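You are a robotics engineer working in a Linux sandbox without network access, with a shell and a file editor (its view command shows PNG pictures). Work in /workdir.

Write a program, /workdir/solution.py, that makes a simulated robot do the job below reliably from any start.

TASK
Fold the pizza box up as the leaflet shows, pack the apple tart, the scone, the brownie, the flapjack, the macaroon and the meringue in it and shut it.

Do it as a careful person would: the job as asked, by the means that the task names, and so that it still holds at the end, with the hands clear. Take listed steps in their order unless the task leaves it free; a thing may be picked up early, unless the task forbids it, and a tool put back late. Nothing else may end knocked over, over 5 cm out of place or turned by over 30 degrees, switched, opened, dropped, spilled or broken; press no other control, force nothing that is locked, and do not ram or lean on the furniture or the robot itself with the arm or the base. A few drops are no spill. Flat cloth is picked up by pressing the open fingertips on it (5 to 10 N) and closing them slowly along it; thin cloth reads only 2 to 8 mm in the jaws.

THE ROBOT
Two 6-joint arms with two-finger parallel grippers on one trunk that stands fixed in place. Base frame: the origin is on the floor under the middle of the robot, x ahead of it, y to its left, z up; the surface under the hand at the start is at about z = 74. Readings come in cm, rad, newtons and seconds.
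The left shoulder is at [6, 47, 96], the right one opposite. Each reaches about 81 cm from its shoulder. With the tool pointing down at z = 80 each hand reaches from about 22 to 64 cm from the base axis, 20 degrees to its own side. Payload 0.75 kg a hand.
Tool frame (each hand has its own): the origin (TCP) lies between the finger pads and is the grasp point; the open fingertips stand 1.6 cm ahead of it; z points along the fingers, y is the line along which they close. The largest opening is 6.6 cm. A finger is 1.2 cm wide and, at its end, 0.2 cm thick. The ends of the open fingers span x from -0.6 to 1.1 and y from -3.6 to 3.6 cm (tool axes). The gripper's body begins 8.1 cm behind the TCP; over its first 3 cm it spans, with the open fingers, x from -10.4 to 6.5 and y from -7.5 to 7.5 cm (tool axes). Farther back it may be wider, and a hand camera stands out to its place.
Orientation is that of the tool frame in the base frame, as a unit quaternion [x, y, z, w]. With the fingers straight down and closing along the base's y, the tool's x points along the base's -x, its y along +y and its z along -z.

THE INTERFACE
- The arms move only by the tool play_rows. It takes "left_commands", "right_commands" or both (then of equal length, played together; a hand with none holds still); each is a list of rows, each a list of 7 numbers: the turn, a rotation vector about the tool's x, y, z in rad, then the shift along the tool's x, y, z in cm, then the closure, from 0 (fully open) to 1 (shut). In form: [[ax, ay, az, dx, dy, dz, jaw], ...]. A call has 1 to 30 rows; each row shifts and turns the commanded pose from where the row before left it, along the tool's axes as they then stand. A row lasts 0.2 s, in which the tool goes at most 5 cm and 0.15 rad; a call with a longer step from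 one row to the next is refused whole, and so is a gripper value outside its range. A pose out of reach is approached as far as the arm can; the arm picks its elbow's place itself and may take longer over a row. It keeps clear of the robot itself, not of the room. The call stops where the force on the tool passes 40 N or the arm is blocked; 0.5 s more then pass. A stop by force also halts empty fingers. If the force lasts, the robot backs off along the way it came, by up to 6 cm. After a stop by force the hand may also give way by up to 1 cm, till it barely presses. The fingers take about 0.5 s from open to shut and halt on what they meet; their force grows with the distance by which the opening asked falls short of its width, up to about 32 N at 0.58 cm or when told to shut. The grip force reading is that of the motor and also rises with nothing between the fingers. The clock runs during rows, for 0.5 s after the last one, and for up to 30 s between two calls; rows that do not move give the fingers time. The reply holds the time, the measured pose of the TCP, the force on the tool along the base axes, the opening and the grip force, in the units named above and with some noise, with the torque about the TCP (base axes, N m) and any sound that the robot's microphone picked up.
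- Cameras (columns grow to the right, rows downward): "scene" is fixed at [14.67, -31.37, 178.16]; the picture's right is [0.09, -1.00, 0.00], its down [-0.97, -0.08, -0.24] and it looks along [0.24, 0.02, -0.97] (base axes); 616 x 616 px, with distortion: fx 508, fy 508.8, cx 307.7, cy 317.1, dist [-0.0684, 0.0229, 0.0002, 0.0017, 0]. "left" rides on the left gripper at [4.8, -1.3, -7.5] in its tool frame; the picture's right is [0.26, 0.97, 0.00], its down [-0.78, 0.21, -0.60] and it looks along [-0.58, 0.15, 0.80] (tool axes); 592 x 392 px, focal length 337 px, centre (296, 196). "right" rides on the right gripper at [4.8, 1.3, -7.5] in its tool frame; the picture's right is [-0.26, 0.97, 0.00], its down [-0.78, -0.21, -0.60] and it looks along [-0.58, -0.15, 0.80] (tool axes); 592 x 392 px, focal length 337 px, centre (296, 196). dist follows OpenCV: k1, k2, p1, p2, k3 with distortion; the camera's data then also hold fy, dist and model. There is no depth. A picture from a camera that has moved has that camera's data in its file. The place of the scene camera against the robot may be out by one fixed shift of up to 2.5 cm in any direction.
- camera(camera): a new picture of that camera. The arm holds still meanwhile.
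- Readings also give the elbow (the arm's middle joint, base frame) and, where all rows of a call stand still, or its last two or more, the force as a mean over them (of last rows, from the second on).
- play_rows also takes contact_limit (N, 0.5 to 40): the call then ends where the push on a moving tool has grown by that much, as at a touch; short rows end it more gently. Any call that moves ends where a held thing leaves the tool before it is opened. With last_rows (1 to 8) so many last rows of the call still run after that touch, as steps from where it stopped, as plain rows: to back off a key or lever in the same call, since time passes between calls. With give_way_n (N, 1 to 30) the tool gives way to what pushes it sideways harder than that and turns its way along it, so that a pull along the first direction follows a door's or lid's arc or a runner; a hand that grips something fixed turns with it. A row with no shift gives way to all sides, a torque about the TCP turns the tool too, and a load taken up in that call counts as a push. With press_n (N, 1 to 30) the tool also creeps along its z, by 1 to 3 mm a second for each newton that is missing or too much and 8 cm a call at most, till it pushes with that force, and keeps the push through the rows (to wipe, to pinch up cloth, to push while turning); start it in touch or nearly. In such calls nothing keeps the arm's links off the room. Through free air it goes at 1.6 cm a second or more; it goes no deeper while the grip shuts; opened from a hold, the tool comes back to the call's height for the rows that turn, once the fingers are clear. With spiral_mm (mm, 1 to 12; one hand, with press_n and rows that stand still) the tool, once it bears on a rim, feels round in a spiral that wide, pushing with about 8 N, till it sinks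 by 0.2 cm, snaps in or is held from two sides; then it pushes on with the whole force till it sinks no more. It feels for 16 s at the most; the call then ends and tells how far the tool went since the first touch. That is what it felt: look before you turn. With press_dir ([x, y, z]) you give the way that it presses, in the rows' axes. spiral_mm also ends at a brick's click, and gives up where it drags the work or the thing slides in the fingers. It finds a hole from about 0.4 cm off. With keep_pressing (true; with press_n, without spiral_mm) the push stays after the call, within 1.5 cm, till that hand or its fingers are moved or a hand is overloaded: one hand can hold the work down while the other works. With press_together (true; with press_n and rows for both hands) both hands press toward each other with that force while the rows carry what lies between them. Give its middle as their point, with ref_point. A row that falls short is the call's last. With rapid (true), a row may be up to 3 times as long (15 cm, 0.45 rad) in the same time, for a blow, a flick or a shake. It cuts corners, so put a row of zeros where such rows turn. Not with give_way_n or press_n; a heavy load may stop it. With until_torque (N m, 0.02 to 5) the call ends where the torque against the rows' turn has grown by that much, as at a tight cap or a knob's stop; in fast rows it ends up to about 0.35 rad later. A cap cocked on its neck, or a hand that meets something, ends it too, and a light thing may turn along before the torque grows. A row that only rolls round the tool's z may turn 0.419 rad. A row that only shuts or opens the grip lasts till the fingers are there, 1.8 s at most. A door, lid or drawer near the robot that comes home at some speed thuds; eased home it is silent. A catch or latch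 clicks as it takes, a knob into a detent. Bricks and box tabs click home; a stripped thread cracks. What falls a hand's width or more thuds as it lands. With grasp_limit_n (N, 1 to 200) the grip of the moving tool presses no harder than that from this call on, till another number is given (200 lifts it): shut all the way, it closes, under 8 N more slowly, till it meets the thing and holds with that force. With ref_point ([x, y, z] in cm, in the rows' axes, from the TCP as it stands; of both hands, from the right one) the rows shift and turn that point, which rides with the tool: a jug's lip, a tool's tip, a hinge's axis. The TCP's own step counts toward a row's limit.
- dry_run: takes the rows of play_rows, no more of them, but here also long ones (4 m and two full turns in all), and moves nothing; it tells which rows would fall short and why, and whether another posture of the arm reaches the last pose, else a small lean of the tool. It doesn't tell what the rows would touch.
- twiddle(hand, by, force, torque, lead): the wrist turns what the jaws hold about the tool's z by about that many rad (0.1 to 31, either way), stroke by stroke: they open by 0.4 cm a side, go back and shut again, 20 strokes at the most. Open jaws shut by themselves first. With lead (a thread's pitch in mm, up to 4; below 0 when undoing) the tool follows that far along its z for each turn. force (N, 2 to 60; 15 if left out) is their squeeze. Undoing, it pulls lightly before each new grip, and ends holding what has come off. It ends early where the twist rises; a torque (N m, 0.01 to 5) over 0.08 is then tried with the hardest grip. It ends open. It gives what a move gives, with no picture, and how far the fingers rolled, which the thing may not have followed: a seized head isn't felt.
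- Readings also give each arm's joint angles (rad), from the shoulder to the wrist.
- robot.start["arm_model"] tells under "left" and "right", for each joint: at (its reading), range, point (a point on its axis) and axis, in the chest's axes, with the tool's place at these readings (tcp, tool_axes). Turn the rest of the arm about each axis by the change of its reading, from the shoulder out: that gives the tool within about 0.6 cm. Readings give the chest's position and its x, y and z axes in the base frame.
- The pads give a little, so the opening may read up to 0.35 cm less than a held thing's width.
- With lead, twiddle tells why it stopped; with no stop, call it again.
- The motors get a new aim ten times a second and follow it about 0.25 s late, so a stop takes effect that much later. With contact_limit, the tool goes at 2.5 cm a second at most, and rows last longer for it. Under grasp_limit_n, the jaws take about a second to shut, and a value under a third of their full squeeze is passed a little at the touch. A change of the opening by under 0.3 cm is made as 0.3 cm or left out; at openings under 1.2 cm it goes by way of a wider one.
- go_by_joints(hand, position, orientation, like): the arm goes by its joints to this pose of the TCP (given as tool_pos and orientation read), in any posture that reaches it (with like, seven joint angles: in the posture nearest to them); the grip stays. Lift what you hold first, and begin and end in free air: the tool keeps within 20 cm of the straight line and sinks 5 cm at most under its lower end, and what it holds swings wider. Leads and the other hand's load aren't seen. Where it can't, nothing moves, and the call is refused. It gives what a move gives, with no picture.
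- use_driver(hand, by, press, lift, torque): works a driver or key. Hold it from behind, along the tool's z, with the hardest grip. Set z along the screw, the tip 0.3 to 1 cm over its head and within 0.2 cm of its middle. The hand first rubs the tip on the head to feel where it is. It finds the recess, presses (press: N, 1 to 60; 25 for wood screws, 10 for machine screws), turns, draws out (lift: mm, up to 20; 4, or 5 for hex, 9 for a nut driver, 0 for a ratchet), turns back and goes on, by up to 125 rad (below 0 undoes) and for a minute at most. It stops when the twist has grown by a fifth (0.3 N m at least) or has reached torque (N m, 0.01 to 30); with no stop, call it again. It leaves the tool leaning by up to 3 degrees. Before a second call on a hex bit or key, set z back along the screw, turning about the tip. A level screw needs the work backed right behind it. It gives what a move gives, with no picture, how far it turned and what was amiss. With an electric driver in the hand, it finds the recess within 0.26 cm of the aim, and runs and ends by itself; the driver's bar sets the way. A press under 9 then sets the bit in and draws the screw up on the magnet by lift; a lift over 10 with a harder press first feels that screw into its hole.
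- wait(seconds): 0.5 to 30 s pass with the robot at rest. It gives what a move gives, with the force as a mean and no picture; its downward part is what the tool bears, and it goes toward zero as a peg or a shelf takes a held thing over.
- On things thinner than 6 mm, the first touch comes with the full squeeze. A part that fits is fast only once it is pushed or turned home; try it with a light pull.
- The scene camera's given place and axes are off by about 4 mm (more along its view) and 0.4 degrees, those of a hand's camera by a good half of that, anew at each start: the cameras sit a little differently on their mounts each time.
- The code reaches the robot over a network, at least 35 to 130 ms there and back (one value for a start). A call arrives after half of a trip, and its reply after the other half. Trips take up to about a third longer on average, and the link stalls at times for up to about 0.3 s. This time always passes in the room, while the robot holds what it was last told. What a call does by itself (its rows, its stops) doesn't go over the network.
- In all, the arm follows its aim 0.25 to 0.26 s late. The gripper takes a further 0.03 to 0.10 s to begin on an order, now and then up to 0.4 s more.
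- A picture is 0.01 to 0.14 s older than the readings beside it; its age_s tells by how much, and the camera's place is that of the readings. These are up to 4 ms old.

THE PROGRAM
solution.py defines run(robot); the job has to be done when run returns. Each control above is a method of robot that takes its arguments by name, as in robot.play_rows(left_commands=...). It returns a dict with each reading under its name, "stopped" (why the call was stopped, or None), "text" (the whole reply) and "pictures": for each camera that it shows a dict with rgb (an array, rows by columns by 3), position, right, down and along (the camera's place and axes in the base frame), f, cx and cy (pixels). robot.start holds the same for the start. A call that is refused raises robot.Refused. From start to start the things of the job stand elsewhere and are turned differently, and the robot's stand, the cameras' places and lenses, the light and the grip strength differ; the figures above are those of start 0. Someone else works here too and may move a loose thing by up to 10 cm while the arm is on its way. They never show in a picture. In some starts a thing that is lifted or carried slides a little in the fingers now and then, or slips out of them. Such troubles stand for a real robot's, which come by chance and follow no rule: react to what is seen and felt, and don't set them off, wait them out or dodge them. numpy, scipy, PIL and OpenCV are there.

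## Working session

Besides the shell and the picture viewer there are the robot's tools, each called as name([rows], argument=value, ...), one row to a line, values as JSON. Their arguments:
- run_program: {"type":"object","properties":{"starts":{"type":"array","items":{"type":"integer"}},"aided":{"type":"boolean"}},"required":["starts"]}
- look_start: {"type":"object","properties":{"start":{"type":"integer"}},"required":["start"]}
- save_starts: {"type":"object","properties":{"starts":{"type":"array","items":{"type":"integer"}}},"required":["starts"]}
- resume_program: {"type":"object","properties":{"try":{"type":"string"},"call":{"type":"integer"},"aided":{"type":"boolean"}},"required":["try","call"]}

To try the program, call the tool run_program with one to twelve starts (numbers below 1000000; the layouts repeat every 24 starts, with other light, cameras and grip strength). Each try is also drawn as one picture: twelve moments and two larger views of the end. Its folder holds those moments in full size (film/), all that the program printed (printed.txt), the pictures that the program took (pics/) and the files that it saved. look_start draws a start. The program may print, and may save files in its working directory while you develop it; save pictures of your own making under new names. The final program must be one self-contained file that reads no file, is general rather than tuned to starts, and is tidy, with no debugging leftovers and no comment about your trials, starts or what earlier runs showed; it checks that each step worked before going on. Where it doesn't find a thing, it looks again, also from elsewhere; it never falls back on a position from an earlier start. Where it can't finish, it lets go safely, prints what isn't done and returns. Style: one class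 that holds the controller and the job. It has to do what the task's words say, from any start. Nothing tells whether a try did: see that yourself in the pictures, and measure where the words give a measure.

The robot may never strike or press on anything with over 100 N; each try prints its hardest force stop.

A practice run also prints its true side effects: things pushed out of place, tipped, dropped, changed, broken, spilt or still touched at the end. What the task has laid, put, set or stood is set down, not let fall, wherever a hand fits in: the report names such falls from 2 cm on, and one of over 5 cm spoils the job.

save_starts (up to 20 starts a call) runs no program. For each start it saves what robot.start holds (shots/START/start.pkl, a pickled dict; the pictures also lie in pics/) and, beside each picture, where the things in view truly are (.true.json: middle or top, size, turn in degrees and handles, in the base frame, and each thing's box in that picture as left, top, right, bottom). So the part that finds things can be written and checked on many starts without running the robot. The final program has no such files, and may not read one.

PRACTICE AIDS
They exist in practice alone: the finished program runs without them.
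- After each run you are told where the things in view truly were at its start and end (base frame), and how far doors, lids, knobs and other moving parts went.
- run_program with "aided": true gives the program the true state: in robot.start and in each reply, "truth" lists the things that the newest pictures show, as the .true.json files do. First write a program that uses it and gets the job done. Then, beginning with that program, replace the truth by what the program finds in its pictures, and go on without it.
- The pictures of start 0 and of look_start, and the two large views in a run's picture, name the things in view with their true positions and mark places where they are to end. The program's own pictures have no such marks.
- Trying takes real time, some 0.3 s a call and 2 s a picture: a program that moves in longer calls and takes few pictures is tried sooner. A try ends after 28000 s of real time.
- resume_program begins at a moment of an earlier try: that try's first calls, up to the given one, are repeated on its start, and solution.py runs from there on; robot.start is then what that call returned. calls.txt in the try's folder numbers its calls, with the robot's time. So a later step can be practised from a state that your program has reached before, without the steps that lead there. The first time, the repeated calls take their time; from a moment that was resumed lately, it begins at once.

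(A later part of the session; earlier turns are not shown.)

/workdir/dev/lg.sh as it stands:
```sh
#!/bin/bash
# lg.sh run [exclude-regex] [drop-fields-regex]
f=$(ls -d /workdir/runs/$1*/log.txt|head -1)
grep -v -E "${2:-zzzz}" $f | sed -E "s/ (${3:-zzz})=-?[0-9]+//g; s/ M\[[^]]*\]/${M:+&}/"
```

run_program(starts=[21,5,14,12], aided=true)

```text
start 21: the program ran to its end; ended at 1131 s after 710 calls; force stops 48, the hardest at 56 N; side effects: none; picture: runs/079_start21/film.png
truly, at the start (base frame, cm): pizza box middle [51.6, -34.2, 74.1], turned -176.0 degrees; apple tart middle [39.5, 8.8, 74.9], turned -104.0 degrees; pizza box inside top [51.6, -34.3, 74.3], turned -176.0 degrees; scone middle [37.5, -5.3, 75.2], turned -58.0 degrees; brownie middle [48.5, 5.8, 75.0], turned -65.0 degrees; flapjack middle [49.4, -6.0, 74.9], turned 5.0 degrees; macaroon middle [59.3, 2.0, 75.2], turned -88.0 degrees; meringue middle [56.2, -7.2, 75.2], turned -90.0 degrees; pizza box right front ear middle [38.6, -22.3, 74.1], turned to -0.0 degrees (shut 90.0, open 0.0); pizza box right side middle [39.4, -35.0, 74.1], turned to 0.0 degrees (shut 90.0, open 0.0); pizza box front wall middle [50.7, -21.5, 74.1], turned to -0.0 degrees (shut 90.0, open 0.0); pizza box wall top middle [50.5, -18.7, 74.1], turned to -0.0 degrees (shut 90.0, open 0.0); pizza box inner wall middle [50.3, -15.9, 74.1], turned to 0.0 degrees (shut 90.0, open 0.0); pizza box right back ear middle [40.4, -47.6, 74.1], turned to 0.0 degrees (shut 90.0, open 0.0); pizza box back wall middle [52.5, -46.8, 74.1], turned to -0.0 degrees (shut 90.0, open 0.0); pizza box left front ear middle [62.8, -20.6, 74.1], turned to -0.0 degrees (shut 90.0, open 0.0)
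truly, at the end (base frame, cm): pizza box middle [40.8, -87.2, 74.2], turned 180.0 degrees; apple tart middle [39.5, 8.8, 74.9], turned -104.0 degrees; pizza box inside top [40.8, -87.4, 74.3], turned 180.0 degrees; scone middle [37.5, -5.3, 75.2], turned -58.0 degrees; brownie middle [48.5, 5.8, 75.0], turned -65.0 degrees; flapjack middle [49.4, -6.0, 74.9], turned 5.0 degrees; macaroon middle [59.3, 2.0, 75.2], turned -88.0 degrees; meringue middle [56.2, -7.2, 75.2], turned -90.0 degrees; pizza box right front ear middle [33.5, -77.2, 77.2], turned to 86.7 degrees (shut 90.0, open 0.0); pizza box inner wall middle [40.8, -75.7, 80.2], turned to 39.6 degrees (shut 90.0, open 0.0); pizza box right side middle [30.6, -87.1, 76.6], turned to 78.7 degrees (shut 90.0, open 0.0); pizza box wall top middle [40.8, -73.8, 78.3], turned to 50.2 degrees (shut 90.0, open 0.0); pizza box front wall middle [40.8, -75.4, 76.1], turned to 49.3 degrees (shut 90.0, open 0.0); pizza box right back ear middle [30.5, -99.8, 76.6], turned to -0.4 degrees (shut 90.0, open 0.0); pizza box left side middle [50.8, -87.2, 76.6], turned to 80.9 degrees (shut 90.0, open 0.0); pizza box back wall middle [40.7, -99.9, 74.1], turned to -0.0 degrees (shut 90.0, open 0.0)
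truly, parts that move: pizza box right front ear turns from 90 (shut) to 0 (open) degrees: -0 at the start, -2.1 to 154.5 on the way, 86.7 at the end; pizza box right side turns from 90 (shut) to 0 (open) degrees: 0 at the start, 0 to 134.4 on the way, 78.7 at the end; pizza box front wall turns from 90 (shut) to 0 (open) degrees: -0 at the start, -0.1 to 88 on the way, 49.3 at the end; pizza box wall top turns from 90 (shut) to 0 (open) degrees: -0 at the start, -0 to 90.2 on the way, 50.2 at the end; pizza box inner wall turns from 90 (shut) to 0 (open) degrees: 0 at the start, 0 to 72.2 on the way, 39.6 at the end; pizza box right back ear turns from 90 (shut) to 0 (open) degrees: 0 at the start, -0.4 to 0 on the way, -0.4 at the end; pizza box back wall turns from 90 (shut) to 0 (open) degrees: -0 at the start, -0.3 to 0.1 on the way, -0 at the end; pizza box left front ear turns from 90 (shut) to 0 (open) degrees: -0 at the start, -10.4 to 156.2 on the way, 87.6 at the end
the front wall is not locked

start 5: the program ran to its end; ended at 1457 s after 895 calls; force stops 5, the hardest at 52 N; side effects: none; picture: runs/079_start5/film.png
truly, at the start (base frame, cm): pizza box middle [46.6, -36.6, 74.1], turned -177.0 degrees; apple tart middle [35.1, 6.3, 74.9], turned -94.0 degrees; pizza box inside top [46.6, -36.7, 74.3], turned -177.0 degrees; scone middle [33.6, -4.1, 75.2], turned -60.0 degrees; brownie middle [44.7, 5.3, 75.0], turned -99.0 degrees; flapjack middle [44.0, -8.6, 74.9], turned -11.0 degrees; macaroon middle [58.8, -7.7, 75.2], turned -88.0 degrees; meringue middle [50.1, -2.5, 75.2], turned -104.0 degrees; pizza box right front ear middle [33.9, -24.4, 74.1], turned to -0.0 degrees (shut 90.0, open 0.0); pizza box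 front wall middle [46.0, -23.9, 74.1], turned to -0.0 degrees (shut 90.0, open 0.0); pizza box wall top middle [45.9, -21.1, 74.1], turned to -0.0 degrees (shut 90.0, open 0.0); pizza box inner wall middle [45.7, -18.3, 74.1], turned to 0.0 degrees (shut 90.0, open 0.0); pizza box right side middle [34.4, -37.1, 74.1], turned to 0.0 degrees (shut 90.0, open 0.0); pizza box left front ear middle [58.1, -23.3, 74.1], turned to -0.0 degrees (shut 90.0, open 0.0); pizza box right back ear middle [35.0, -49.7, 74.1], turned to 0.0 degrees (shut 90.0, open 0.0); pizza box left side middle [58.7, -36.0, 74.1], turned to 0.0 degrees (shut 90.0, open 0.0)
truly, at the end (base frame, cm): pizza box middle [36.0, -56.5, 74.2], turned -180.0 degrees; apple tart middle [35.1, 6.3, 74.9], turned -94.0 degrees; pizza box inside top [36.0, -56.7, 74.3], turned -180.0 degrees; scone middle [33.6, -4.1, 75.2], turned -60.0 degrees; brownie middle [44.7, 5.3, 75.0], turned -99.0 degrees; flapjack middle [44.0, -8.6, 74.9], turned -11.0 degrees; macaroon middle [58.8, -7.7, 75.2], turned -88.0 degrees; meringue middle [50.1, -2.5, 75.2], turned -104.0 degrees; pizza box right back ear middle [25.8, -69.1, 76.6], turned to -1.0 degrees (shut 90.0, open 0.0); pizza box right lid wing middle [24.9, -81.7, 74.2], turned to 0.0 degrees (shut 90.0, open 0.0); pizza box lid middle [36.0, -81.3, 74.1], turned to 0.0 degrees (shut 90.0, open 0.0); pizza box back wall middle [36.0, -69.2, 74.2], turned to -0.0 degrees (shut 90.0, open 0.0); pizza box right side middle [25.8, -56.5, 76.6], turned to 77.3 degrees (shut 90.0, open 0.0); pizza box left back ear middle [46.2, -69.1, 76.6], turned to -0.6 degrees (shut 90.0, open 0.0); pizza box lid flap middle [36.0, -93.0, 74.2], turned to 0.0 degrees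 (shut 90.0, open 0.0); pizza box left lid wing middle [47.2, -81.6, 74.2], turned to 0.0 degrees (shut 90.0, open 0.0)
truly, parts that move: pizza box right front ear turns from 90 (shut) to 0 (open) degrees: -0 at the start, -1.9 to 154.9 on the way, 86.3 at the end; pizza box front wall turns from 90 (shut) to 0 (open) degrees: -0 at the start, -0.1 to 0.6 on the way, -0 at the end; pizza box wall top turns from 90 (shut) to 0 (open) degrees: -0 at the start, -0.2 to 14.9 on the way, 1.4 at the end; pizza box inner wall turns from 90 (shut) to 0 (open) degrees: 0 at the start, 0 to 139.6 on the way, 82.5 at the end; pizza box right side turns from 90 (shut) to 0 (open) degrees: 0 at the start, 0 to 135 on the way, 77.3 at the end; pizza box left front ear turns from 90 (shut) to 0 (open) degrees: -0 at the start, -5.1 to 155.1 on the way, 86.7 at the end; pizza box right back ear turns from 90 (shut) to 0 (open) degrees: 0 at the start, -1.4 to 0 on the way, -1 at the end; pizza box left side turns from 90 (shut) to 0 (open) degrees: 0 at the start, 0 to 137.1 on the way, 78.5 at the end
the front wall is not locked

start 14: the program ran to its end; ended at 1236 s after 761 calls; force stops 53, the hardest at 54 N; side effects: none; picture: runs/079_start14/film.png
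truly, at the start (base frame, cm): pizza box middle [47.8, -35.1, 74.1], turned -164.0 degrees; apple tart middle [41.2, 5.9, 74.9], turned -105.0 degrees; pizza box inside top [47.9, -35.2, 74.3], turned -164.0 degrees; scone middle [36.2, -5.0, 75.2], turned -75.0 degrees; brownie middle [48.0, 4.8, 75.0], turned -71.0 degrees; flapjack middle [56.2, -12.4, 74.9], turned 8.0 degrees; macaroon middle [46.6, -2.7, 75.2], turned -105.0 degrees; meringue middle [56.5, -5.8, 75.2], turned -65.0 degrees; pizza box right side middle [36.2, -38.4, 74.1], turned to 0.0 degrees (shut 90.0, open 0.0); pizza box back wall middle [51.4, -47.2, 74.1], turned to -0.0 degrees (shut 90.0, open 0.0); pizza box right back ear middle [39.7, -50.6, 74.1], turned to 0.0 degrees (shut 90.0, open 0.0); pizza box front wall middle [44.3, -22.9, 74.1], turned to -0.0 degrees (shut 90.0, open 0.0); pizza box right front ear middle [32.6, -26.2, 74.1], turned to -0.0 degrees (shut 90.0, open 0.0); pizza box wall top middle [43.5, -20.2, 74.1], turned to -0.0 degrees (shut 90.0, open 0.0); pizza box left side middle [59.5, -31.7, 74.1], turned to 0.0 degrees (shut 90.0, open 0.0); pizza box inner wall middle [42.8, -17.5, 74.1], turned to 0.0 degrees (shut 90.0, open 0.0)
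truly, at the end (base frame, cm): pizza box middle [41.4, -58.4, 74.2], turned -175.0 degrees; apple tart middle [41.2, 5.9, 74.9], turned -105.0 degrees; pizza box inside top [41.4, -58.5, 74.3], turned -175.0 degrees; scone middle [36.2, -5.0, 75.2], turned -75.0 degrees; brownie middle [48.0, 4.8, 75.0], turned -71.0 degrees; flapjack middle [56.2, -12.4, 74.9], turned 8.0 degrees; macaroon middle [46.6, -2.7, 75.2], turned -105.0 degrees; meringue middle [56.5, -5.8, 75.2], turned -65.0 degrees; pizza box right back ear middle [32.3, -71.8, 76.6], turned to -0.8 degrees (shut 90.0, open 0.0); pizza box right lid wing middle [32.3, -84.3, 74.2], turned to 0.0 degrees (shut 90.0, open 0.0); pizza box right side middle [31.3, -59.2, 76.6], turned to 79.6 degrees (shut 90.0, open 0.0); pizza box back wall middle [42.4, -71.0, 74.2], turned to -0.0 degrees (shut 90.0, open 0.0); pizza box lid middle [43.4, -83.1, 74.1], turned to 0.0 degrees (shut 90.0, open 0.0); pizza box right front ear middle [33.4, -49.0, 77.1], turned to 86.6 degrees (shut 90.0, open 0.0); pizza box left back ear middle [52.5, -70.1, 76.6], turned to -0.7 degrees (shut 90.0, open 0.0); pizza box inner wall middle [40.5, -47.3, 79.9], turned to 43.0 degrees (shut 90.0, open 0.0)
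truly, parts that move: pizza box right side turns from 90 (shut) to 0 (open) degrees: 0 at the start, 0 to 135.4 on the way, 79.6 at the end; pizza box back wall turns from 90 (shut) to 0 (open) degrees: -0 at the start, -0.1 to 2.4 on the way, -0 at the end; pizza box right back ear turns from 90 (shut) to 0 (open) degrees: 0 at the start, -2.1 to 0 on the way, -0.8 at the end; pizza box front wall turns from 90 (shut) to 0 (open) degrees: -0 at the start, -0.1 to 93.6 on the way, 49.9 at the end; pizza box right front ear turns from 90 (shut) to 0 (open) degrees: -0 at the start, -2.1 to 154 on the way, 86.6 at the end; pizza box wall top turns from 90 (shut) to 0 (open) degrees: -0 at the start, -0 to 104.2 on the way, 56.7 at the end; pizza box left side turns from 90 (shut) to 0 (open) degrees: 0 at the start, 0 to 137 on the way, 79.6 at the end; pizza box inner wall turns from 90 (shut) to 0 (open) degrees: 0 at the start, -0.1 to 85.7 on the way, 43 at the end
the front wall is not locked

start 12: the program ran to its end; ended at 1267 s after 793 calls; force stops 46, the hardest at 56 N; side effects: none; picture: runs/079_start12/film.png
truly, at the start (base frame, cm): pizza box middle [39.7, -32.8, 74.1], turned 150.0 degrees; apple tart middle [34.0, 2.1, 74.9], turned -93.0 degrees; pizza box inside top [39.7, -33.0, 74.3], turned 150.0 degrees; scone middle [35.3, -5.8, 75.2], turned -40.0 degrees; brownie middle [43.1, -2.2, 75.0], turned -99.0 degrees; flapjack middle [43.5, -8.8, 74.9], turned -6.0 degrees; macaroon middle [53.0, -1.2, 75.2], turned -125.0 degrees; meringue middle [55.0, -11.3, 75.2], turned -89.0 degrees; pizza box right side middle [29.2, -26.7, 74.1], turned to 0.0 degrees (shut 90.0, open 0.0); pizza box back wall middle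 [33.4, -43.8, 74.1], turned to -0.0 degrees (shut 90.0, open 0.0); pizza box right back ear middle [22.9, -37.6, 74.1], turned to 0.0 degrees (shut 90.0, open 0.0); pizza box front wall middle [46.1, -21.9, 74.1], turned to -0.0 degrees (shut 90.0, open 0.0); pizza box right front ear middle [35.6, -15.7, 74.1], turned to -0.0 degrees (shut 90.0, open 0.0); pizza box left side middle [50.3, -38.9, 74.1], turned to 0.0 degrees (shut 90.0, open 0.0); pizza box wall top middle [47.5, -19.4, 74.1], turned to -0.0 degrees (shut 90.0, open 0.0); pizza box left back ear middle [43.9, -49.8, 74.1], turned to 0.0 degrees (shut 90.0, open 0.0)
truly, at the end (base frame, cm): pizza box middle [46.5, -79.3, 74.1], turned 175.0 degrees; apple tart middle [34.0, 2.1, 74.9], turned -93.0 degrees; pizza box inside top [46.5, -79.5, 74.3], turned 175.0 degrees; scone middle [35.3, -5.8, 75.2], turned -40.0 degrees; brownie middle [43.1, -2.2, 75.0], turned -99.0 degrees; flapjack middle [43.5, -8.7, 74.9], turned -8.0 degrees; macaroon middle [53.0, -1.2, 75.2], turned -125.0 degrees; meringue middle [55.0, -11.3, 75.2], turned -89.0 degrees; pizza box right side middle [36.4, -78.5, 76.6], turned to 79.7 degrees (shut 90.0, open 0.0); pizza box right front ear middle [40.1, -68.8, 77.1], turned to 86.6 degrees (shut 90.0, open 0.0); pizza box right back ear middle [35.4, -91.1, 76.6], turned to -0.8 degrees (shut 90.0, open 0.0); pizza box inner wall middle [47.5, -67.5, 79.8], turned to 48.0 degrees (shut 90.0, open 0.0); pizza box wall top middle [47.7, -65.5, 77.9], turned to 50.0 degrees (shut 90.0, open 0.0); pizza box front wall middle [47.5, -67.4, 75.8], turned to 42.3 degrees (shut 90.0, open 0.0); pizza box back wall middle [45.4, -92.0, 74.1], turned to 0.0 degrees (shut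 90.0, open 0.0); pizza box left front ear middle [54.5, -70.0, 77.1], turned to 86.9 degrees (shut 90.0, open 0.0)
truly, parts that move: pizza box right side turns from 90 (shut) to 0 (open) degrees: 0 at the start, 0 to 136.6 on the way, 79.7 at the end; pizza box back wall turns from 90 (shut) to 0 (open) degrees: -0 at the start, -0.3 to 0.1 on the way, 0 at the end; pizza box right back ear turns from 90 (shut) to 0 (open) degrees: 0 at the start, -4.2 to 0 on the way, -0.8 at the end; pizza box front wall turns from 90 (shut) to 0 (open) degrees: -0 at the start, -0.1 to 81.6 on the way, 42.3 at the end; pizza box right front ear turns from 90 (shut) to 0 (open) degrees: -0 at the start, -4.3 to 154.1 on the way, 86.6 at the end; pizza box left side turns from 90 (shut) to 0 (open) degrees: 0 at the start, 0 to 139.3 on the way, 79.7 at the end; pizza box wall top turns from 90 (shut) to 0 (open) degrees: -0 at the start, -0 to 97.4 on the way, 50 at the end; pizza box left back ear turns from 90 (shut) to 0 (open) degrees: 0 at the start, -8.9 to 0 on the way, -0.5 at the end
the front wall is not locked
```

```bash
cd /workdir; dev/lg.sh 079_start21 "level|slid|touch:|rolled|pinch b|astride|gripped|ear [0-9]+:" "Rs|Ls" | cut -c1-150 | head -120
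```

```text
-- find_box [  0   3   6   9  12  15  18  21  24  27  30  33  36  39  42  45  48  51  54  57  60  63  66  69  72  75  78  81  84  87  90  93  96  99 1
 162 165 168 171 174 177 180 183 186 189 192 195 198 201 204 207 210 213 216 219 222 225 228 231 234 237 240 243 246 249 252 255 258 261 264 267 270 2
 324 327 330 333 336 339 342 345 348 351 354 357]
6 calibrate 0 quality 0.94 n 175: op 6.60/0 F[-1 0 0] [9.9 13. 26.2][9.5 6.4 26.2] box 51.6,-34.2,183.9 
9 calibrate 2 quality 0.94 n 233: op 6.60/0 F[3 0 0] [15.1 13.5 19.8][17.4 7.4 18.5] box 51.6,-34.2,183.9 
12 calibrate 4 quality 0.90 n 138: op 6.60/0 F[-4 1 -1] [4.6 11. 23.2][10.9 10.2 24.7] box 51.6,-34.2,183.9 
15 calibrate 6 quality 0.94 n 187: op 6.60/0 F[-4 2 0] [1.5 36. 19.1][6.8 32.1 19.1] box 51.6,-34.2,183.8 
18 calibrate 7 quality 0.87 n 129: op 6.60/0 F[3 -1 -1] [6.9 12.9 9.6][3.2 8.2 12.3] box 51.6,-34.2,183.9 
21 calibrate 9 quality 0.92 n 151: op 6.60/0 F[0 0 -3] [12.5 13.3 14.1][10.5 7. 14.1] box 51.6,-34.2,183.9 
24 calibrate 10 quality 0.95 n 319: op 6.60/0 F[-5 -6 -1] [-1.1 -26. 18. ][-7. -24.9 20.7] box 51.6,-34.2,183.9 
27 calibrate 11 quality 0.90 n 106: op 6.60/0 F[3 2 -1] [9.7 -5.8 10.6][14.2 -10.5 11.2] box 51.6,-34.2,183.9 
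gauge [0.98 1.41 0.  ] 1.53
errors [-0.   0.  -0.7  1.2 -0.7  0.6 -0.  -0.  -1.4  0.3  0.5  0.7  0.8 -1.  -1.  -1.1 -0. ]
== mark cal at call 28, t=46.7
31 LOOK1 q 0.91 err [-0.06  0.05] -0.2 
-- prise right side 0.0
62 off: op 6.51/0 F[2 0 -2] [-0.5 0.7 3.5][6. 0.5 4.2] box 53.1,-32.7,185.5
65 LOOK2 q 0.88 err [0.06 0.11] -0.1/29
-- prise right side 29.0
87 off: op 6.60/0 F[0 1 -2] [-0.6 0.4 5.4][5.9 0.3 6.1] box 53.2,-32.7,185.7
90 LOOK3 q 0.91 err [0.09 0.16] -0.1/50
-- fold_over right side 50.3 139 40
94 down inset 2.7 to 139 lean 40: op 6.55/0 F[-2 1 16] [-2.6 -0. -0. ][4. -0.1 0. ] box 53.2,-32.7,185.7
98 fold 139: op 1.56/1 F[-5 -1 19] [-2.1 -0. 0.1][-0.9 -0. 1.1] box 53.0,-32.7,185.9
102 off: op 6.60/0 F[-1 0 -2] [-1.9 0. 5.8][4.7 -0. 6. ] box 53.2,-32.7,186.0
105 LOOK4 q 0.75 err [-0.05  0.13] -0.5/71
-- fold_over right side 71.0 139 40
110 down inset 4.2 to 139 lean 40: op 6.53/0 F[-2 0 16] [-3.8 0. -0. ][2.7 -0. 0. ] box 53.2,-32.7,186.0
114 fold 139: op 2.71/0 F[-5 -1 19] [-3.6 0.1 0.1][-1.5 0.1 1.9] box 53.1,-32.7,186.0
118 off: op 6.46/0 F[1 0 -2] [-3.2 0. 5.8][3.2 0. 6. ] box 53.2,-32.7,186.0
121 LOOK5 q 0.78 err [0.01 0.09] -0.4/75
-- fold_over right side 74.9 142 40
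125 down inset 4.5 to 142 lean 40: op 6.42/0 F[-2 0 18] [-4.3 0. -0. ][2.1 -0. 0. ] box 53.2,-32.7,186.0
129 fold 142: op 2.71/0 F[-4 -1 18] [-3.9 0.1 0.1][-1.8 0.1 1.9] box 53.1,-32.7,186.0
133 off: op 6.60/0 F[0 0 -2] [-3.7 0.1 5.6][2.9 0. 5.8] box 53.1,-32.7,186.0
136 LOOK6 q 0.76 err [-0.07  0.02] -0.5/78
140 carried: op 0.18/33 F[2 0 0] [0.5 4. 2.9][0.7 4. 2.9] box 42.2,-45.7,181.8
144 LOOK7 q 0.71 err [0.03 0.13] -0.2/78
148 LOOK8 q 0.92 err [-0.09  0.13] -0.1 
-- prise left side 0.0
177 off: op 6.49/0 F[0 1 -2] [1. 0.4 3.3][-5.5 0.4 3.7] box 41.1,-45.7,182.4
180 LOOK9 q 0.92 err [ 0.05 -0.03] -0.3/27
-- prise left side 27.1
204 off: op 6.60/0 F[0 0 -2] [2. -0. 5.6][-4.6 -0.1 5.8] box 40.6,-45.8,182.5
207 LOOK10 q 0.92 err [ 0.03 -0.02] -0.6/64
-- fold_over left side 64.3 139 40
213 down inset 3.7 to 139 lean 40: op 6.51/0 F[7 -2 18] [4.1 -0.1 0.1][-2.5 -0. -0. ] box 40.6,-45.8,182.5
  [217] STOP row 4: the held thing left the tool; the commanded pose is now the mea
217 fold 139: op 2.48/2 F[6 1 16] [3.4 -0.1 0.3][1.5 -0.1 1.9] box 40.4,-45.9,183.0
221 off: op 6.60/0 F[0 0 -2] [4.1 -0.4 6.1][-2.5 -0.3 5.9] box 39.8,-46.0,183.3
224 LOOK11 q 0.91 err [0.03 0.04] -0.2/75
-- fold_over left side 75.2 142 40
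230 down inset 4.6 to 142 lean 40: op 6.53/0 F[7 0 18] [4.7 -0. 0.1][-1.8 0.1 0.1] box 39.8,-46.0,183.4
234 fold 142: op 2.88/0 F[6 1 15] [4.3 0.1 0.3][2.1 0.2 2.1] box 39.7,-46.0,184.0 Lfe=-10 Lbe=-10
238 off: op 6.60/0 F[0 0 -3] [4.7 -0. 6. ][-1.9 0.1 5.9] box 39.3,-46.1,184.1
241 LOOK12 q 0.89 err [-0.07 -0.06] -0.3/81
== mark sides at call 242, t=374.1
246 LOOK13 q 0.75 err [-0.26 -0.08] 0.4 Rfe=2/-0/78
-- swing_ear right front ear 156 8
256 off: op 2.48/0 F[2 0 -2] [-3. 1. 7.7][-3. -1.5 7.7] box 39.2,-46.5,183.0 Rfe=87
259 LOOK14 q 0.72 err [-0.09  0.08] -0.1 Rfe=86/87/78
262 LOOK15 q 0.82 err [0.04 0.  ] 0.2 Lfe=-2/-1/81
-- swing_ear left front ear 156 8
272 off: op 2.48/0 F[0 0 -3] [2.6 1.2 6.9][2.7 -1.3 6.9] box 39.0,-46.7,183.8 Rfe=87 Lfe=88
275 LOOK16 q 0.81 err [ 0.03 -0.04] -0.2 Lfe=85/88/80
== mark ears at call 276, t=452.0
279 LOOK17 q 0.81 err [0.05 0.17] -0.4 
-- prise inner wall 0.2
309 off: op 6.51/0 F[0 0 -3] [-0. 0.8 4. ][-0.1 -5.7 4.7] box 38.9,-47.3,183.8 Rfe=86 Iw=20 Lfe=88
312 LOOK18 q 0.78 err [-0.03  0.16] -0.3 Fw=-2/-0 Wt=25/0 Iw=1/20
-- prise inner wall 20.5
339 off: op 6.60/0 F[-1 1 -3] [0.2 -0.2 5.3][0.2 -6.8 5.9] box 38.8,-49.0,184.1 Rfe=86 Iw=35 Lfe=87
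342 LOOK19 q 0.58 err [-0.03  0.26] -0.6 Fw=13/-0 Wt=5/0 Iw=20/35
-- prise inner wall 34.9
360 off: op 6.60/0 F[0 -1 -2] [0.4 1. 6.2][0.3 -5.6 6.7] box 38.8,-49.6,183.8 Rfe=86 Iw=37 Lfe=87
363 LOOK20 q 0.83 err [-0.01  0.22] -0.4 Fw=0/-0 Wt=4/1 Iw=37/37
-- crease_wall_top
367 down inset 1.6: op 6.55/0 F[2 3 17] [0.3 1.5 -0. ][0.2 -5. -0.1] box 38.8,-49.6,183.8 Rfe=86 Iw=37 Lfe=87
371 lift 14: op 2.48/13 F[0 9 31] [0.3 1.5 -0. ][0.2 -1. -0.2] box 38.8,-49.6,183.8 Rfe=86 Wt=10 Iw=70 Lfe=87
372 lift 15: op 2.42/14 F[1 10 29] [0.3 1.5 -0. ][0.3 -0.9 -0.1] box 38.8,-49.6,183.8 Rfe=86 Wt=14 Iw=72 Lfe=87
373 lift 15: op 2.37/13 F[-1 10 31] [0.3 1.5 -0. ][0.3 -0.9 -0.1] box 38.8,-49.6,183.8 Rfe=86 Wt=20 Iw=70 Lfe=87
374 lift 15: op 2.32/16 F[-1 10 28] [0.3 1.5 -0. ][0.2 -0.8 0. ] box 38.8,-49.6,183.8 Rfe=86 Wt=28 Iw=66 Lfe=87
375 lift 15: op 2.28/14 F[0 10 27] [0.3 1.5 -0. ][0.2 -0.8 0.1] box 38.8,-49.6,183.8 Rfe=86 Wt=35 Iw=61 Lfe=87
376 lift 15: op 2.23/13 F[-3 10 31] [0.3 1.5 -0. ][0.2 -0.7 0.2] box 38.8,-49.6,183.8 Rfe=86 Wt=42 Iw=57 Lfe=87
377 lift 15: op 2.16/16 F[-1 9 30] [0.3 1.5 -0. ][0.3 -0.7 0.3] box 38.8,-49.6,183.8 Rfe=86 Wt=49 Iw=53 Lfe=87
378 lift 15: op 2.09/13 F[0 10 27] [0.3 1.5 -0. ][0.2 -0.6 0.3] box 38.8,-49.6,183.8 Rfe=86 Wt=57 Iw=52 Lfe=87
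379 lift 15: op 2.00/14 F[-1 9 26] [0.3 1.5 -0. ][0.2 -0.5 0.4] box 38.8,-49.6,183.8 Rfe=86 Wt=66 Iw=51 Lfe=87
380 lift 16: op 1.89/13 F[0 10 28] [0.3 1.5 0. ][0.3 -0.4 0.5] box 38.8,-49.6,183.7 Rfe=86 Wt=76 Iw=48 Lfe=87
381 lift 16: op 1.66/13 F[-1 10 24] [0.3 1.4 0.1][0.3 -0.2 0.5] box 38.8,-49.6,183.7 Rfe=86 Wt=90 Iw=38 Lfe=87
386 lift 16: op 1.98/6 F[-1 8 31] [0.3 1.3 -0. ][0.2 -0.6 -0.2] box 38.7,-49.9,183.4 Rfe=86 Wt=47 Iw=39 Lfe=87
387 lift 18: op 1.73/14 F[-1 8 30] [0.2 1.3 -0. ][0.2 -0.4 -0.1] box 38.7,-49.9,183.4 Rfe=86 Wt=70 Iw=39 Lfe=87
388 lift 20: op 1.56/19 F[0 9 27] [0.3 1.3 -0. ][0.2 -0.2 -0.1] box 38.7,-49.9,183.4 Rfe=86 Wt=84 Iw=27 Lfe=87
392 off: op 4.49/0 F[0 0 -2] [0.9 1.7 5.9][0.7 -2.8 5.7] box 38.6,-50.4,183.3 Rfe=86 Wt=44 Iw=37 Lfe=87
395 LOOK21 q 0.61 err [-0.01  0.17] -0.4 Fw=33/-0 Wt=4/44 Iw=37/37
-- prise front wall -0.0
426 off: op 6.60/0 F[0 0 -3] [0.5 -0.1 4.1][0.5 -6.7 4.7] box 38.4,-51.3,183.1 Rfe=87 Fw=20 Wt=50 Iw=39 Lfe=88
429 LOOK22 q 0.77 err [0.03 0.14] -0.5 Fw=23/20 Wt=46/50 Iw=37/39
-- prise front wall 19.7
  [443] STOP row 2: the force on the tool passed its limit at 43 N (the readings ar
  [446] STOP row 5: the force on the tool passed its limit at 41 N (the readings ar
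456 off: op 6.55/0 F[0 0 -3] [0.6 0.3 5.8][0.5 -6.3 6.4] box 38.7,-52.2,183.1 Rfe=87 Fw=37 Wt=50 Iw=35 Lfe=88
459 LOOK23 q 0.81 err [0.02 0.15] -0.7 Fw=40/37 Wt=46/50 Iw=34/35
-- roll_in
464 on: op 6.55/0 F[0 0 2] [-0.1 -2.3 7.3][-0.2 -8.9 7.3] box 38.7,-52.2,183.1 Rfe=87 Fw=37 Wt=50 Iw=35 Lfe=88
465 lever (-0.3, 6.8, 6.6, 0): op 6.55/0 F[2 1 2] [-0. -1. 6.9][-0.1 -7.6 6.9] box 38.8,-52.5,183.0 Rfe=86 Fw=41 Wt=55 Iw=41 Lfe=88
466 lever (1.4, 6.3, 6.0, 1): op 6.14/0 F[1 1 2] [-0. 0. 6.3][-0.2 -6.1 6.3] box 38.7,-53.3,183.3 Rfe=86 Fw=44 Wt=61 Iw=45 Lfe=88
467 lever (3.0, 5.6, 5.4, 2): op 5.52/0 F[-2 0 9] [-0.1 1.8 5.7][-0.2 -3.7 5.7] box 38.7,-53.4,183.3 Rfe=107 Fw=59 Wt=63 Iw=47 Lfe=102
468 lever (3.8, 4.9, 5.0, 3): op 4.97/0 F[0 0 10] [-0.1 2.6 5. ][-0.2 -2.3 5. ] box 38.7,-53.4,183.3 Rfe=121 Fw=67 Wt=66 Iw=48 Lfe=115
  [469] STOP row 3: the force on the tool passed its limit at 42 N (the readings ar
469 lever (3.9, 4.0, 4.4, 5): op 4.46/3 F[-2 1 8] [-0.1 2.6 4.8][-0.1 -1.8 4.8] box 38.7,-53.3,183.3 Rfe=122 Fw=67 Wt=67 Iw=50 Lfe=114
  [470] STOP row 4: the force on the tool passed its limit at 55 N (the readings ar
470 lever (3.7, 3.3, 3.9, 6): op 4.32/6 F[0 0 4] [-0.1 2.5 4.8][-0.2 -1.8 4.8] box 38.8,-53.3,183.4 Rfe=122 Fw=66 Wt=67 Iw=50 Lfe=104
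  [471] STOP row 5: the force on the tool passed its limit at 44 N (the readings ar
471 lever (2.9, 2.35, 3.0, 3): op 4.00/3 F[1 2 3] [-0.1 2.2 4.9][-0.2 -1.8 4.9] box 38.8,-53.4,183.3 Rfe=121 Fw=66 Wt=67 Iw=50 Lfe=97
  [472] STOP row 6: the force on the tool passed its limit at 51 N (the readings ar
472 lever (1.8, 1.7, 1.9, 1): op 4.14/0 F[0 2 6] [-0.2 2. 4.9][-0.3 -2.2 4.9] box 38.9,-53.4,183.1 Rfe=120 Fw=66 Wt=66 Iw=52 Lfe=95
  [473] STOP row 6: the force on the tool passed its limit at 49 N (the readings ar
473 lever (0.8, 1.4, 0.9, 0): op 3.29/3 F[0 1 4] [-0.4 1.5 5. ][-0.5 -1.8 5. ] box 38.9,-53.4,183.3 Rfe=114 Fw=64 Wt=68 Iw=50 Lfe=91
474 pinch: op 0.00/8 F[2 0 2] [-0.4 0.7 5.1][-0.4 0.7 5.1] box 38.9,-52.7,182.8 Rfe=104 Fw=58 Wt=69 Iw=50 Lfe=88
476 ease: op 0.00/8 F[1 0 9] [-0.4 0.6 5.1][-0.4 0.6 5.1] box 38.9,-52.7,182.8 Rfe=104 Fw=57 Wt=69 Iw=50 Lfe=88
```

```bash
cd /workdir; for d in runs/079*; do echo $d; stat -c '%w | %y %n' $d/mark_cal.pkl $d/mark_sides.pkl $d/mark_ears.pkl $d/log.txt $d/film.png | cut -c12-19,50-58,74-; grep "== mark" $d/log.txt; done; ls runs/079_start21 runs/079_start21/pics | head -20; head -30 runs/079_start21/calls.txt | cut -c1-150; nproc; uptime
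```

```text
runs/079_start12
19:55:3919:55:39. runs/079_start12/mark_cal.pkl
20:07:3520:07:35. runs/079_start12/mark_sides.pkl
20:10:1220:10:12. runs/079_start12/mark_ears.pkl
19:51:2620:35:26. runs/079_start12/log.txt
20:36:0100:00:00. runs/079_start12/film.png
== mark cal at call 67, t=151.9
== mark sides at call 302, t=510.1
== mark ears at call 337, t=592.2
runs/079_start14
19:52:5819:52:58. runs/079_start14/mark_cal.pkl
20:06:4720:06:47. runs/079_start14/mark_sides.pkl
20:09:1520:09:15. runs/079_start14/mark_ears.pkl
19:51:2420:34:32. runs/079_start14/log.txt
20:35:1200:00:00. runs/079_start14/film.png
== mark cal at call 30, t=63.2
== mark sides at call 290, t=464.3
== mark ears at call 324, t=545.8
runs/079_start21
19:52:3719:52:37. runs/079_start21/mark_cal.pkl
20:03:5820:03:58. runs/079_start21/mark_sides.pkl
20:06:3820:06:38. runs/079_start21/mark_ears.pkl
19:51:2420:31:28. runs/079_start21/log.txt
20:32:1100:00:00. runs/079_start21/film.png
== mark cal at call 28, t=46.7
== mark sides at call 242, t=374.1
== mark ears at call 276, t=452.0
runs/079_start5
19:52:5819:52:58. runs/079_start5/mark_cal.pkl
20:04:1220:04:12. runs/079_start5/mark_sides.pkl
20:07:0520:07:05. runs/079_start5/mark_ears.pkl
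19:51:2720:45:18. runs/079_start5/log.txt
20:46:1500:00:00. runs/079_start5/film.png
== mark cal at call 30, t=62.4
== mark sides at call 235, t=395.7
== mark ears at call 269, t=476.0
runs/079_start21:
calls.txt
film
film.png
log.txt
looks.pkl
mark_cal.pkl
mark_ears.pkl
mark_sides.pkl
pics
printed.txt
solution.py

runs/079_start21/pics:
000_left.json
000_left.png
000_right.json
000_right.png
000_scene.json
000_scene.png
1 2.6 s play_rows
2 6.5 s play_rows
3 6.5 s camera
4 9.9 s play_rows
5 10.9 s wait
6 11.0 s camera
7 13.7 s play_rows
8 14.8 s wait
9 14.8 s camera
10 18.5 s play_rows
11 19.6 s wait
12 19.6 s camera
13 21.9 s play_rows
14 23.0 s wait
15 23.1 s camera
16 27.0 s play_rows
17 28.0 s wait
18 28.1 s camera
19 30.3 s play_rows
20 31.3 s wait
21 31.4 s camera
22 36.5 s play_rows
23 37.6 s wait
24 37.6 s camera
25 44.3 s play_rows
26 45.3 s wait
27 45.4 s camera
28 46.7 s wait
29 49.6 s play_rows
30 50.7 s wait
2
 20:47:27 up 13:02,  0 users,  load average: 0.05, 0.03, 0.04
```

```bash
cd /workdir; for s in 14 12; do sed -n '/mark ears/,$p' runs/079_start$s/log.txt | grep -v -E "level|slid|touch:|rolled|pinch b|lift 1[45]|STOP" | sed -E 's/ M\[[^]]*\]//; s/ (Rs|Ls)=[0-9]+//g' | cut -c1-140 | head -38; echo; done;  sed -n '/mark ears/,$p' runs/079_start5/log.txt | grep -v -E "level|slid|touch:|rolled|pinch b|STOP" | sed -E 's/ M\[[^]]*\]//; s/ (Rs|Ls|Rfe|Lfe)=[0-9]+//g' | cut -c1-140 | head -34
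```

```text
== mark ears at call 324, t=545.8
327 LOOK19 q 0.90 err [-0.08  0.07] 0.3 
-- prise inner wall 0.0
357 off: op 6.60/0 F[0 0 -3] [0.2 1.3 4.1][0.2 -5.2 4.7] box 37.0,-47.3,184.0 Rfe=86 Iw=22 Lfe=86
361 LOOK20 q 0.74 err [-0.02  0.07] 0.1 Fw=3/-0 Wt=5/0 Iw=2/22
-- prise inner wall 22.2
387 off: op 6.60/0 F[0 0 -3] [0. 1.6 5.9][-0.1 -5. 6.5] box 36.8,-47.8,184.1 Rfe=86 Iw=42 Lfe=86
391 LOOK21 q 0.87 err [-0.07  0.06] 0.1 Fw=-2/-0 Wt=20/1 Iw=24/42
-- crease_wall_top
396 down inset 1.8: op 6.52/0 F[1 4 17] [0.2 1.9 0.2][0.3 -4.7 0.2] box 36.8,-47.8,184.1 Rfe=86 Iw=42 Lfe=86
409 lift 16: op 2.44/14 F[0 11 22] [0.2 1.9 0.3][0.2 -0.4 0.8] box 36.8,-47.8,184.1 Rfe=86 Wt=47 Iw=64 Lfe=86
410 lift 16: op 1.53/4 F[-1 10 23] [0.3 0.9 0.3][0.3 -0.6 0.7] box 36.8,-48.6,184.1 Rfe=86 Wt=46 Iw=60 Lfe=86
415 lift 16: op 2.02/0 F[-2 6 32] [0.3 0.9 0.2][0.3 -1.1 0. ] box 36.7,-48.6,184.0 Rfe=86 Wt=27 Iw=47 Lfe=86
416 lift 18: op 1.56/9 F[0 8 31] [0.2 0.9 0.2][0.2 -0.7 0.1] box 36.7,-48.6,184.0 Rfe=86 Wt=35 Iw=52 Lfe=86
420 off: op 4.55/0 F[0 0 -2] [0.5 1.2 6.8][0.4 -3.3 6.6] box 36.7,-48.9,183.8 Rfe=86 Wt=25 Iw=42 Lfe=86
424 LOOK22 q 0.48 err [-0.02  0.13] 0.2 Fw=23/-0 Wt=5/25 Iw=44/42
-- crease_wall_top
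431 down inset 1.9: op 6.51/0 F[-1 2 20] [0.2 2. 0.3][0.2 -4.5 0.2] box 36.7,-48.9,183.8 Rfe=86 Wt=25 Iw=42 Lfe=86
444 lift 16: op 2.05/13 F[-1 9 22] [0.2 2. 0.3][0.2 0. 0.7] box 36.7,-48.9,183.8 Rfe=86 Wt=97 Iw=35 Lfe=86
445 lift 16: op 2.00/12 F[-2 9 27] [0.2 2. 0.2][0.2 0.1 0.8] box 36.7,-48.9,183.8 Rfe=86 Wt=101 Iw=33 Lfe=86
446 lift 16: op 1.95/14 F[1 10 24] [0.2 2.1 0.3][0.2 0.2 0.8] box 36.7,-48.9,183.8 Rfe=86 Wt=104 Iw=31 Lfe=86
451 lift 16: op 2.29/9 F[-1 7 31] [0.2 2.1 0.2][0.1 -0.2 0. ] box 36.7,-49.0,184.0 Rfe=86 Wt=74 Iw=42 Lfe=86
452 lift 18: op 2.16/21 F[0 9 30] [0.2 2.1 0.2][0.1 -0.1 0.1] box 36.7,-49.0,184.0 Rfe=86 Wt=87 Iw=30 Lfe=86
453 lift 20: op 2.15/21 F[1 11 26] [0.2 2.1 0.2][0.1 -0.1 0.2] box 36.7,-49.0,184.0 Rfe=86 Wt=89 Iw=29 Lfe=86
454 lift 20: op 2.15/20 F[-2 10 31] [0.2 2.1 0.2][0.1 -0.1 0.2] box 36.7,-49.0,184.0 Rfe=86 Wt=91 Iw=29 Lfe=86
455 lift 20: op 2.15/20 F[-2 10 30] [0.1 2.1 0.2][0.1 -0. 0.3] box 36.7,-49.0,184.0 Rfe=86 Wt=93 Iw=29 Lfe=86
456 lift 20: op 2.12/20 F[-1 10 28] [0.1 2.1 0.2][0.1 -0. 0.4] box 36.7,-49.0,184.0 Rfe=86 Wt=96 Iw=28 Lfe=86
460 off: op 4.48/0 F[0 -1 -2] [0.2 2.1 7. ][0.1 -2.4 6.9] box 36.6,-49.4,183.7 Rfe=86 Wt=56 Iw=34 Lfe=86
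463 LOOK23 q 0.79 err [ 0.04 -0.07] -0.3 Fw=3/-0 Wt=4/56 Iw=85/34
-- prise front wall -0.0
493 off: op 6.60/0 F[1 -1 -2] [0. 0.1 4.6][-0.2 -6.5 5.2] box 36.5,-50.2,184.3 Fw=22 Rfe=86 Wt=56 Iw=40 Lfe=86
496 LOOK24 q 0.80 err [ 0.07 -0.08] -0.2 Fw=24/22 Wt=57/56 Iw=35/40
-- prise front wall 22.4
520 off: op 6.57/0 F[0 -1 -2] [0.6 1.1 6.1][0.4 -5.4 6.7] box 36.4,-50.5,184.3 Fw=47 Rfe=86 Wt=50 Iw=35 Lfe=87
523 LOOK25 q 0.80 err [ 0.09 -0.26] -0.0 Fw=42/47 Wt=54/50 Iw=34/35
-- roll_in
528 on: op 6.57/0 F[0 1 2] [-0. -0.7 7.5][-0.1 -7.2 7.5] box 36.4,-50.5,184.3 Fw=46 Rfe=86 Wt=52 Iw=38 Lfe=87
529 lever (-0.3, 6.8, 6.6, 0): op 6.57/0 F[0 1 2] [0. -0. 6.8][0. -6.6 6.8] box 36.4,-50.5,184.3 Fw=46 Rfe=86 Wt=58 Iw=43 Lfe=87

== mark ears at call 337, t=592.2
340 LOOK18 q 0.90 err [0.09 0.01] -0.5 
-- prise inner wall 0.0
369 off: op 6.59/0 F[1 0 -2] [-0. 1.3 3.8][-0.1 -5.2 4.4] box 42.5,-46.8,179.2 Rfe=86 Iw=20 Lfe=87
372 LOOK19 q 0.89 err [-0.03  0.08] -0.4 Fw=-2/-0 Wt=22/0 Iw=1/20
-- prise inner wall 20.4
399 off: op 6.59/0 F[0 0 -2] [0.3 1.3 5.3][0.2 -5.3 5.8] box 42.4,-47.1,179.6 Rfe=86 Iw=33 Lfe=87
402 LOOK20 q 0.72 err [-0.06  0.05] -0.0 Fw=5/-0 Wt=7/1 Iw=25/33
-- prise inner wall 33.3
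424 off: op 6.59/0 F[1 0 -2] [0.4 1.4 6.2][0.3 -5.1 6.7] box 42.2,-47.4,179.7 Rfe=86 Iw=47 Lfe=87
427 LOOK21 q 0.77 err [-0.02  0.07] -0.1 Fw=1/-0 Wt=14/1 Iw=35/47
-- crease_wall_top
431 down inset 1.9: op 6.56/0 F[1 3 16] [-0.1 2. 0.3][-0.2 -4.6 0.3] box 42.2,-47.4,179.7 Rfe=86 Iw=47 Lfe=87
444 lift 16: op 2.48/14 F[-1 9 26] [-0.1 2. 0.3][-0.1 -0.4 0.9] box 42.2,-47.4,179.7 Rfe=86 Wt=38 Iw=78 Lfe=87
445 lift 16: op 2.40/16 F[-1 10 24] [-0.2 2. 0.3][-0.2 -0.3 0.9] box 42.2,-47.4,179.7 Rfe=86 Wt=47 Iw=78 Lfe=87
446 lift 16: op 2.13/12 F[2 11 25] [-0.1 1.8 0.3][-0.1 -0.2 0.9] box 42.2,-47.5,179.7 Rfe=86 Wt=48 Iw=79 Lfe=87
451 lift 16: op 2.40/11 F[-1 8 29] [-0.1 1.8 0.2][-0.2 -0.6 0. ] box 42.2,-47.6,179.7 Rfe=86 Wt=29 Iw=57 Lfe=87
452 lift 18: op 2.35/15 F[-1 9 31] [-0.1 1.8 0.2][-0.2 -0.6 0.1] box 42.2,-47.6,179.7 Rfe=86 Wt=34 Iw=58 Lfe=87
453 lift 20: op 2.05/14 F[1 10 27] [-0.2 1.6 0.2][-0.2 -0.5 0.2] box 42.2,-47.6,179.8 Rfe=86 Wt=45 Iw=58 Lfe=87
454 lift 20: op 1.97/28 F[-2 9 31] [-0.2 1.5 0.2][-0.2 -0.4 0.3] box 42.2,-47.6,179.8 Rfe=86 Wt=53 Iw=57 Lfe=87
458 off: op 4.56/0 F[1 0 -2] [0.5 2. 5.6][0.4 -2.6 5.5] box 42.1,-48.0,179.8 Rfe=86 Wt=25 Iw=47 Lfe=87
461 LOOK22 q 0.54 err [-0.13  0.07] -0.1 Fw=18/-0 Wt=6/25 Iw=48/47
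-- crease_wall_top
467 down inset 1.9: op 6.56/0 F[2 3 20] [0.5 1.9 0.3][0.5 -4.6 0.2] box 42.1,-48.0,179.8 Rfe=86 Wt=25 Iw=47 Lfe=87
480 lift 16: op 2.02/15 F[-1 10 25] [0.5 2. 0.3][0.5 -0. 0.7] box 42.1,-48.0,179.7 Rfe=86 Wt=90 Iw=41 Lfe=87
481 lift 16: op 1.89/15 F[1 10 24] [0.5 1.9 0.3][0.5 0.1 0.8] box 42.1,-48.0,179.8 Rfe=86 Wt=97 Iw=34 Lfe=87
486 lift 16: op 2.40/4 F[0 9 32] [0.5 2. 0.2][0.4 -0.4 -0. ] box 42.1,-48.0,179.8 Rfe=86 Wt=50 Iw=43 Lfe=87
487 lift 18: op 2.13/15 F[1 8 29] [0.4 2. 0.2][0.4 -0.1 0.1] box 42.1,-48.0,179.8 Rfe=86 Wt=76 Iw=40 Lfe=87
488 lift 20: op 2.05/16 F[0 9 30] [0.5 2. 0.2][0.5 -0.1 0.2] box 42.1,-48.0,179.8 Rfe=86 Wt=84 Iw=32 Lfe=87
489 lift 20: op 2.05/16 F[0 10 28] [0.4 2. 0.2][0.4 -0.1 0.3] box 42.1,-48.0,179.8 Rfe=86 Wt=87 Iw=32 Lfe=87
490 lift 20: op 2.05/15 F[-2 10 31] [0.4 2. 0.2][0.4 -0.1 0.3] box 42.1,-48.0,179.8 Rfe=86 Wt=89 Iw=32 Lfe=87
491 lift 20: op 2.05/15 F[0 10 30] [0.4 2. 0.2][0.4 -0.1 0.4] box 42.1,-48.0,179.8 Rfe=86 Wt=90 Iw=32 Lfe=87
495 off: op 4.51/0 F[0 0 -2] [0.8 2.4 6.5][0.8 -2.1 6.4] box 42.1,-48.2,179.7 Rfe=86 Wt=50 Iw=38 Lfe=87
498 LOOK23 q 0.77 err [-0.11  0.09] -0.4 Fw=14/-0 Wt=28/50 Iw=46/38
-- prise front wall -0.0
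529 off: op 6.59/0 F[0 -1 -3] [0.6 0.2 4.4][0.5 -6.4 5. ] box 41.8,-49.3,179.7 Fw=20 Rfe=86 Wt=50 Iw=47 Lfe=87
532 LOOK24 q 0.73 err [-0.09  0.06] -0.2 Fw=23/20 Wt=50/50 Iw=42/47
-- prise front wall 20.0

== mark ears at call 269, t=476.0
272 LOOK17 q 0.87 err [0.04 0.13] -0.1 
-- prise inner wall -0.0
298 off: op 6.60/0 F[0 0 -2] [-0.2 0.9 4.3][-0.2 -5.7 4.8] box 37.4,-47.7,182.0 Iw=3
301 LOOK18 q 0.86 err [0.04 0.17] -0.2 Fw=-0/-0 Wt=3/0 Iw=0/3
-- prise inner wall 3.6
327 off: op 6.49/0 F[-1 0 -2] [-0.1 1. 4.3][-0.1 -5.4 5. ] box 37.3,-47.9,182.3 Iw=23
330 LOOK19 q 0.82 err [0.04 0.07] -0.3 Fw=-1/-0 Wt=18/0 Iw=4/23
-- prise inner wall 23.1
353 off: op 6.56/0 F[0 0 -4] [0.6 1.2 5.9][0.5 -5.3 6.4] box 37.1,-48.3,182.5 Iw=54
356 LOOK20 q 0.50 err [0.07 0.11] -0.4 Fw=26/-0 Wt=0/1 Iw=24/54
-- crease_wall_top
360 down inset 1.9: op 6.51/0 F[4 4 15] [-0. 2. 0.3][-0.1 -4.5 0.3] box 37.1,-48.3,182.5 Iw=54
364 lift 14: op 2.90/12 F[1 9 28] [-0. 2.1 0.2][-0. -0.8 0. ] box 37.1,-48.3,182.5 Wt=4 Iw=82
365 lift 15: op 2.86/15 F[0 10 28] [-0. 2.1 0.2][-0. -0.8 0.1] box 37.1,-48.3,182.5 Wt=10 Iw=82
366 lift 15: op 2.86/15 F[-1 10 28] [-0. 2.1 0.3][-0. -0.8 0.2] box 37.1,-48.3,182.5 Wt=12 Iw=81
367 lift 15: op 2.86/15 F[-1 9 30] [-0.1 2.1 0.2][-0. -0.8 0.3] box 37.1,-48.3,182.5 Wt=14 Iw=81
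368 lift 15: op 2.86/15 F[-1 10 30] [-0.1 2.1 0.2][-0.1 -0.8 0.4] box 37.1,-48.3,182.5 Wt=14 Iw=83
369 lift 15: op 2.84/14 F[0 10 26] [-0.1 2. 0.2][-0.1 -0.8 0.5] box 37.1,-48.3,182.5 Wt=14 Iw=85
370 lift 15: op 2.82/13 F[0 10 26] [-0. 2. 0.3][-0. -0.8 0.6] box 37.1,-48.3,182.5 Wt=14 Iw=88
371 lift 15: op 2.73/14 F[-4 8 30] [-0. 2.1 0.3][-0. -0.6 0.7] box 37.1,-48.3,182.5 Wt=14 Iw=99
372 lift 15: op 2.53/13 F[0 9 30] [-0.1 2.1 0.3][-0.1 -0.4 0.8] box 37.1,-48.3,182.5 Wt=13 Iw=114
373 lift 16: op 2.24/14 F[-2 9 23] [-0.1 2. 0.3][-0.1 -0.1 0.8] box 37.1,-48.3,182.5 Wt=8 Iw=132
374 lift 16: op 2.16/14 F[0 9 24] [-0.1 2.1 0.3][-0.1 -0. 0.9] box 37.1,-48.3,182.5 Wt=7 Iw=135
375 lift 16: op 2.05/13 F[1 10 25] [-0.1 2. 0.3][-0.1 0.1 0.9] box 37.1,-48.3,182.5 Wt=6 Iw=137
380 lift 16: op 2.88/16 F[-1 9 28] [-0.1 2.1 0.2][-0.1 -0.8 -0. ] box 37.1,-48.4,182.5 Iw=88
381 lift 18: op 2.86/16 F[1 10 38] [-0.1 2.1 0.2][-0.1 -0.8 0.1] box 37.1,-48.4,182.5 Wt=6 Iw=88
382 lift 20: op 2.82/18 F[0 10 31] [-0. 2.1 0.3][-0.1 -0.7 0.2] box 37.1,-48.4,182.5 Wt=13 Iw=94
383 lift 20: op 2.82/18 F[-1 10 27] [-0.1 2.1 0.2][-0.1 -0.7 0.3] box 37.1,-48.4,182.5 Wt=15 Iw=94
384 lift 20: op 2.82/19 F[-1 9 30] [-0.1 2.1 0.2][-0.1 -0.7 0.4] box 37.1,-48.4,182.5 Wt=15 Iw=95
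385 lift 20: op 2.71/18 F[-2 9 28] [-0.1 2.1 0.3][-0.1 -0.6 0.5] box 37.1,-48.4,182.5 Wt=8 Iw=115
389 off: op 4.51/0 F[0 1 -2] [0.3 2.5 6.2][0.3 -2. 6. ] box 37.1,-48.7,182.5 Iw=75
392 LOOK21 q 0.45 err [-0.02  0.08] 0.1 Fw=31/1 Wt=3/1 Iw=54/75
-- crease_wall_top
```

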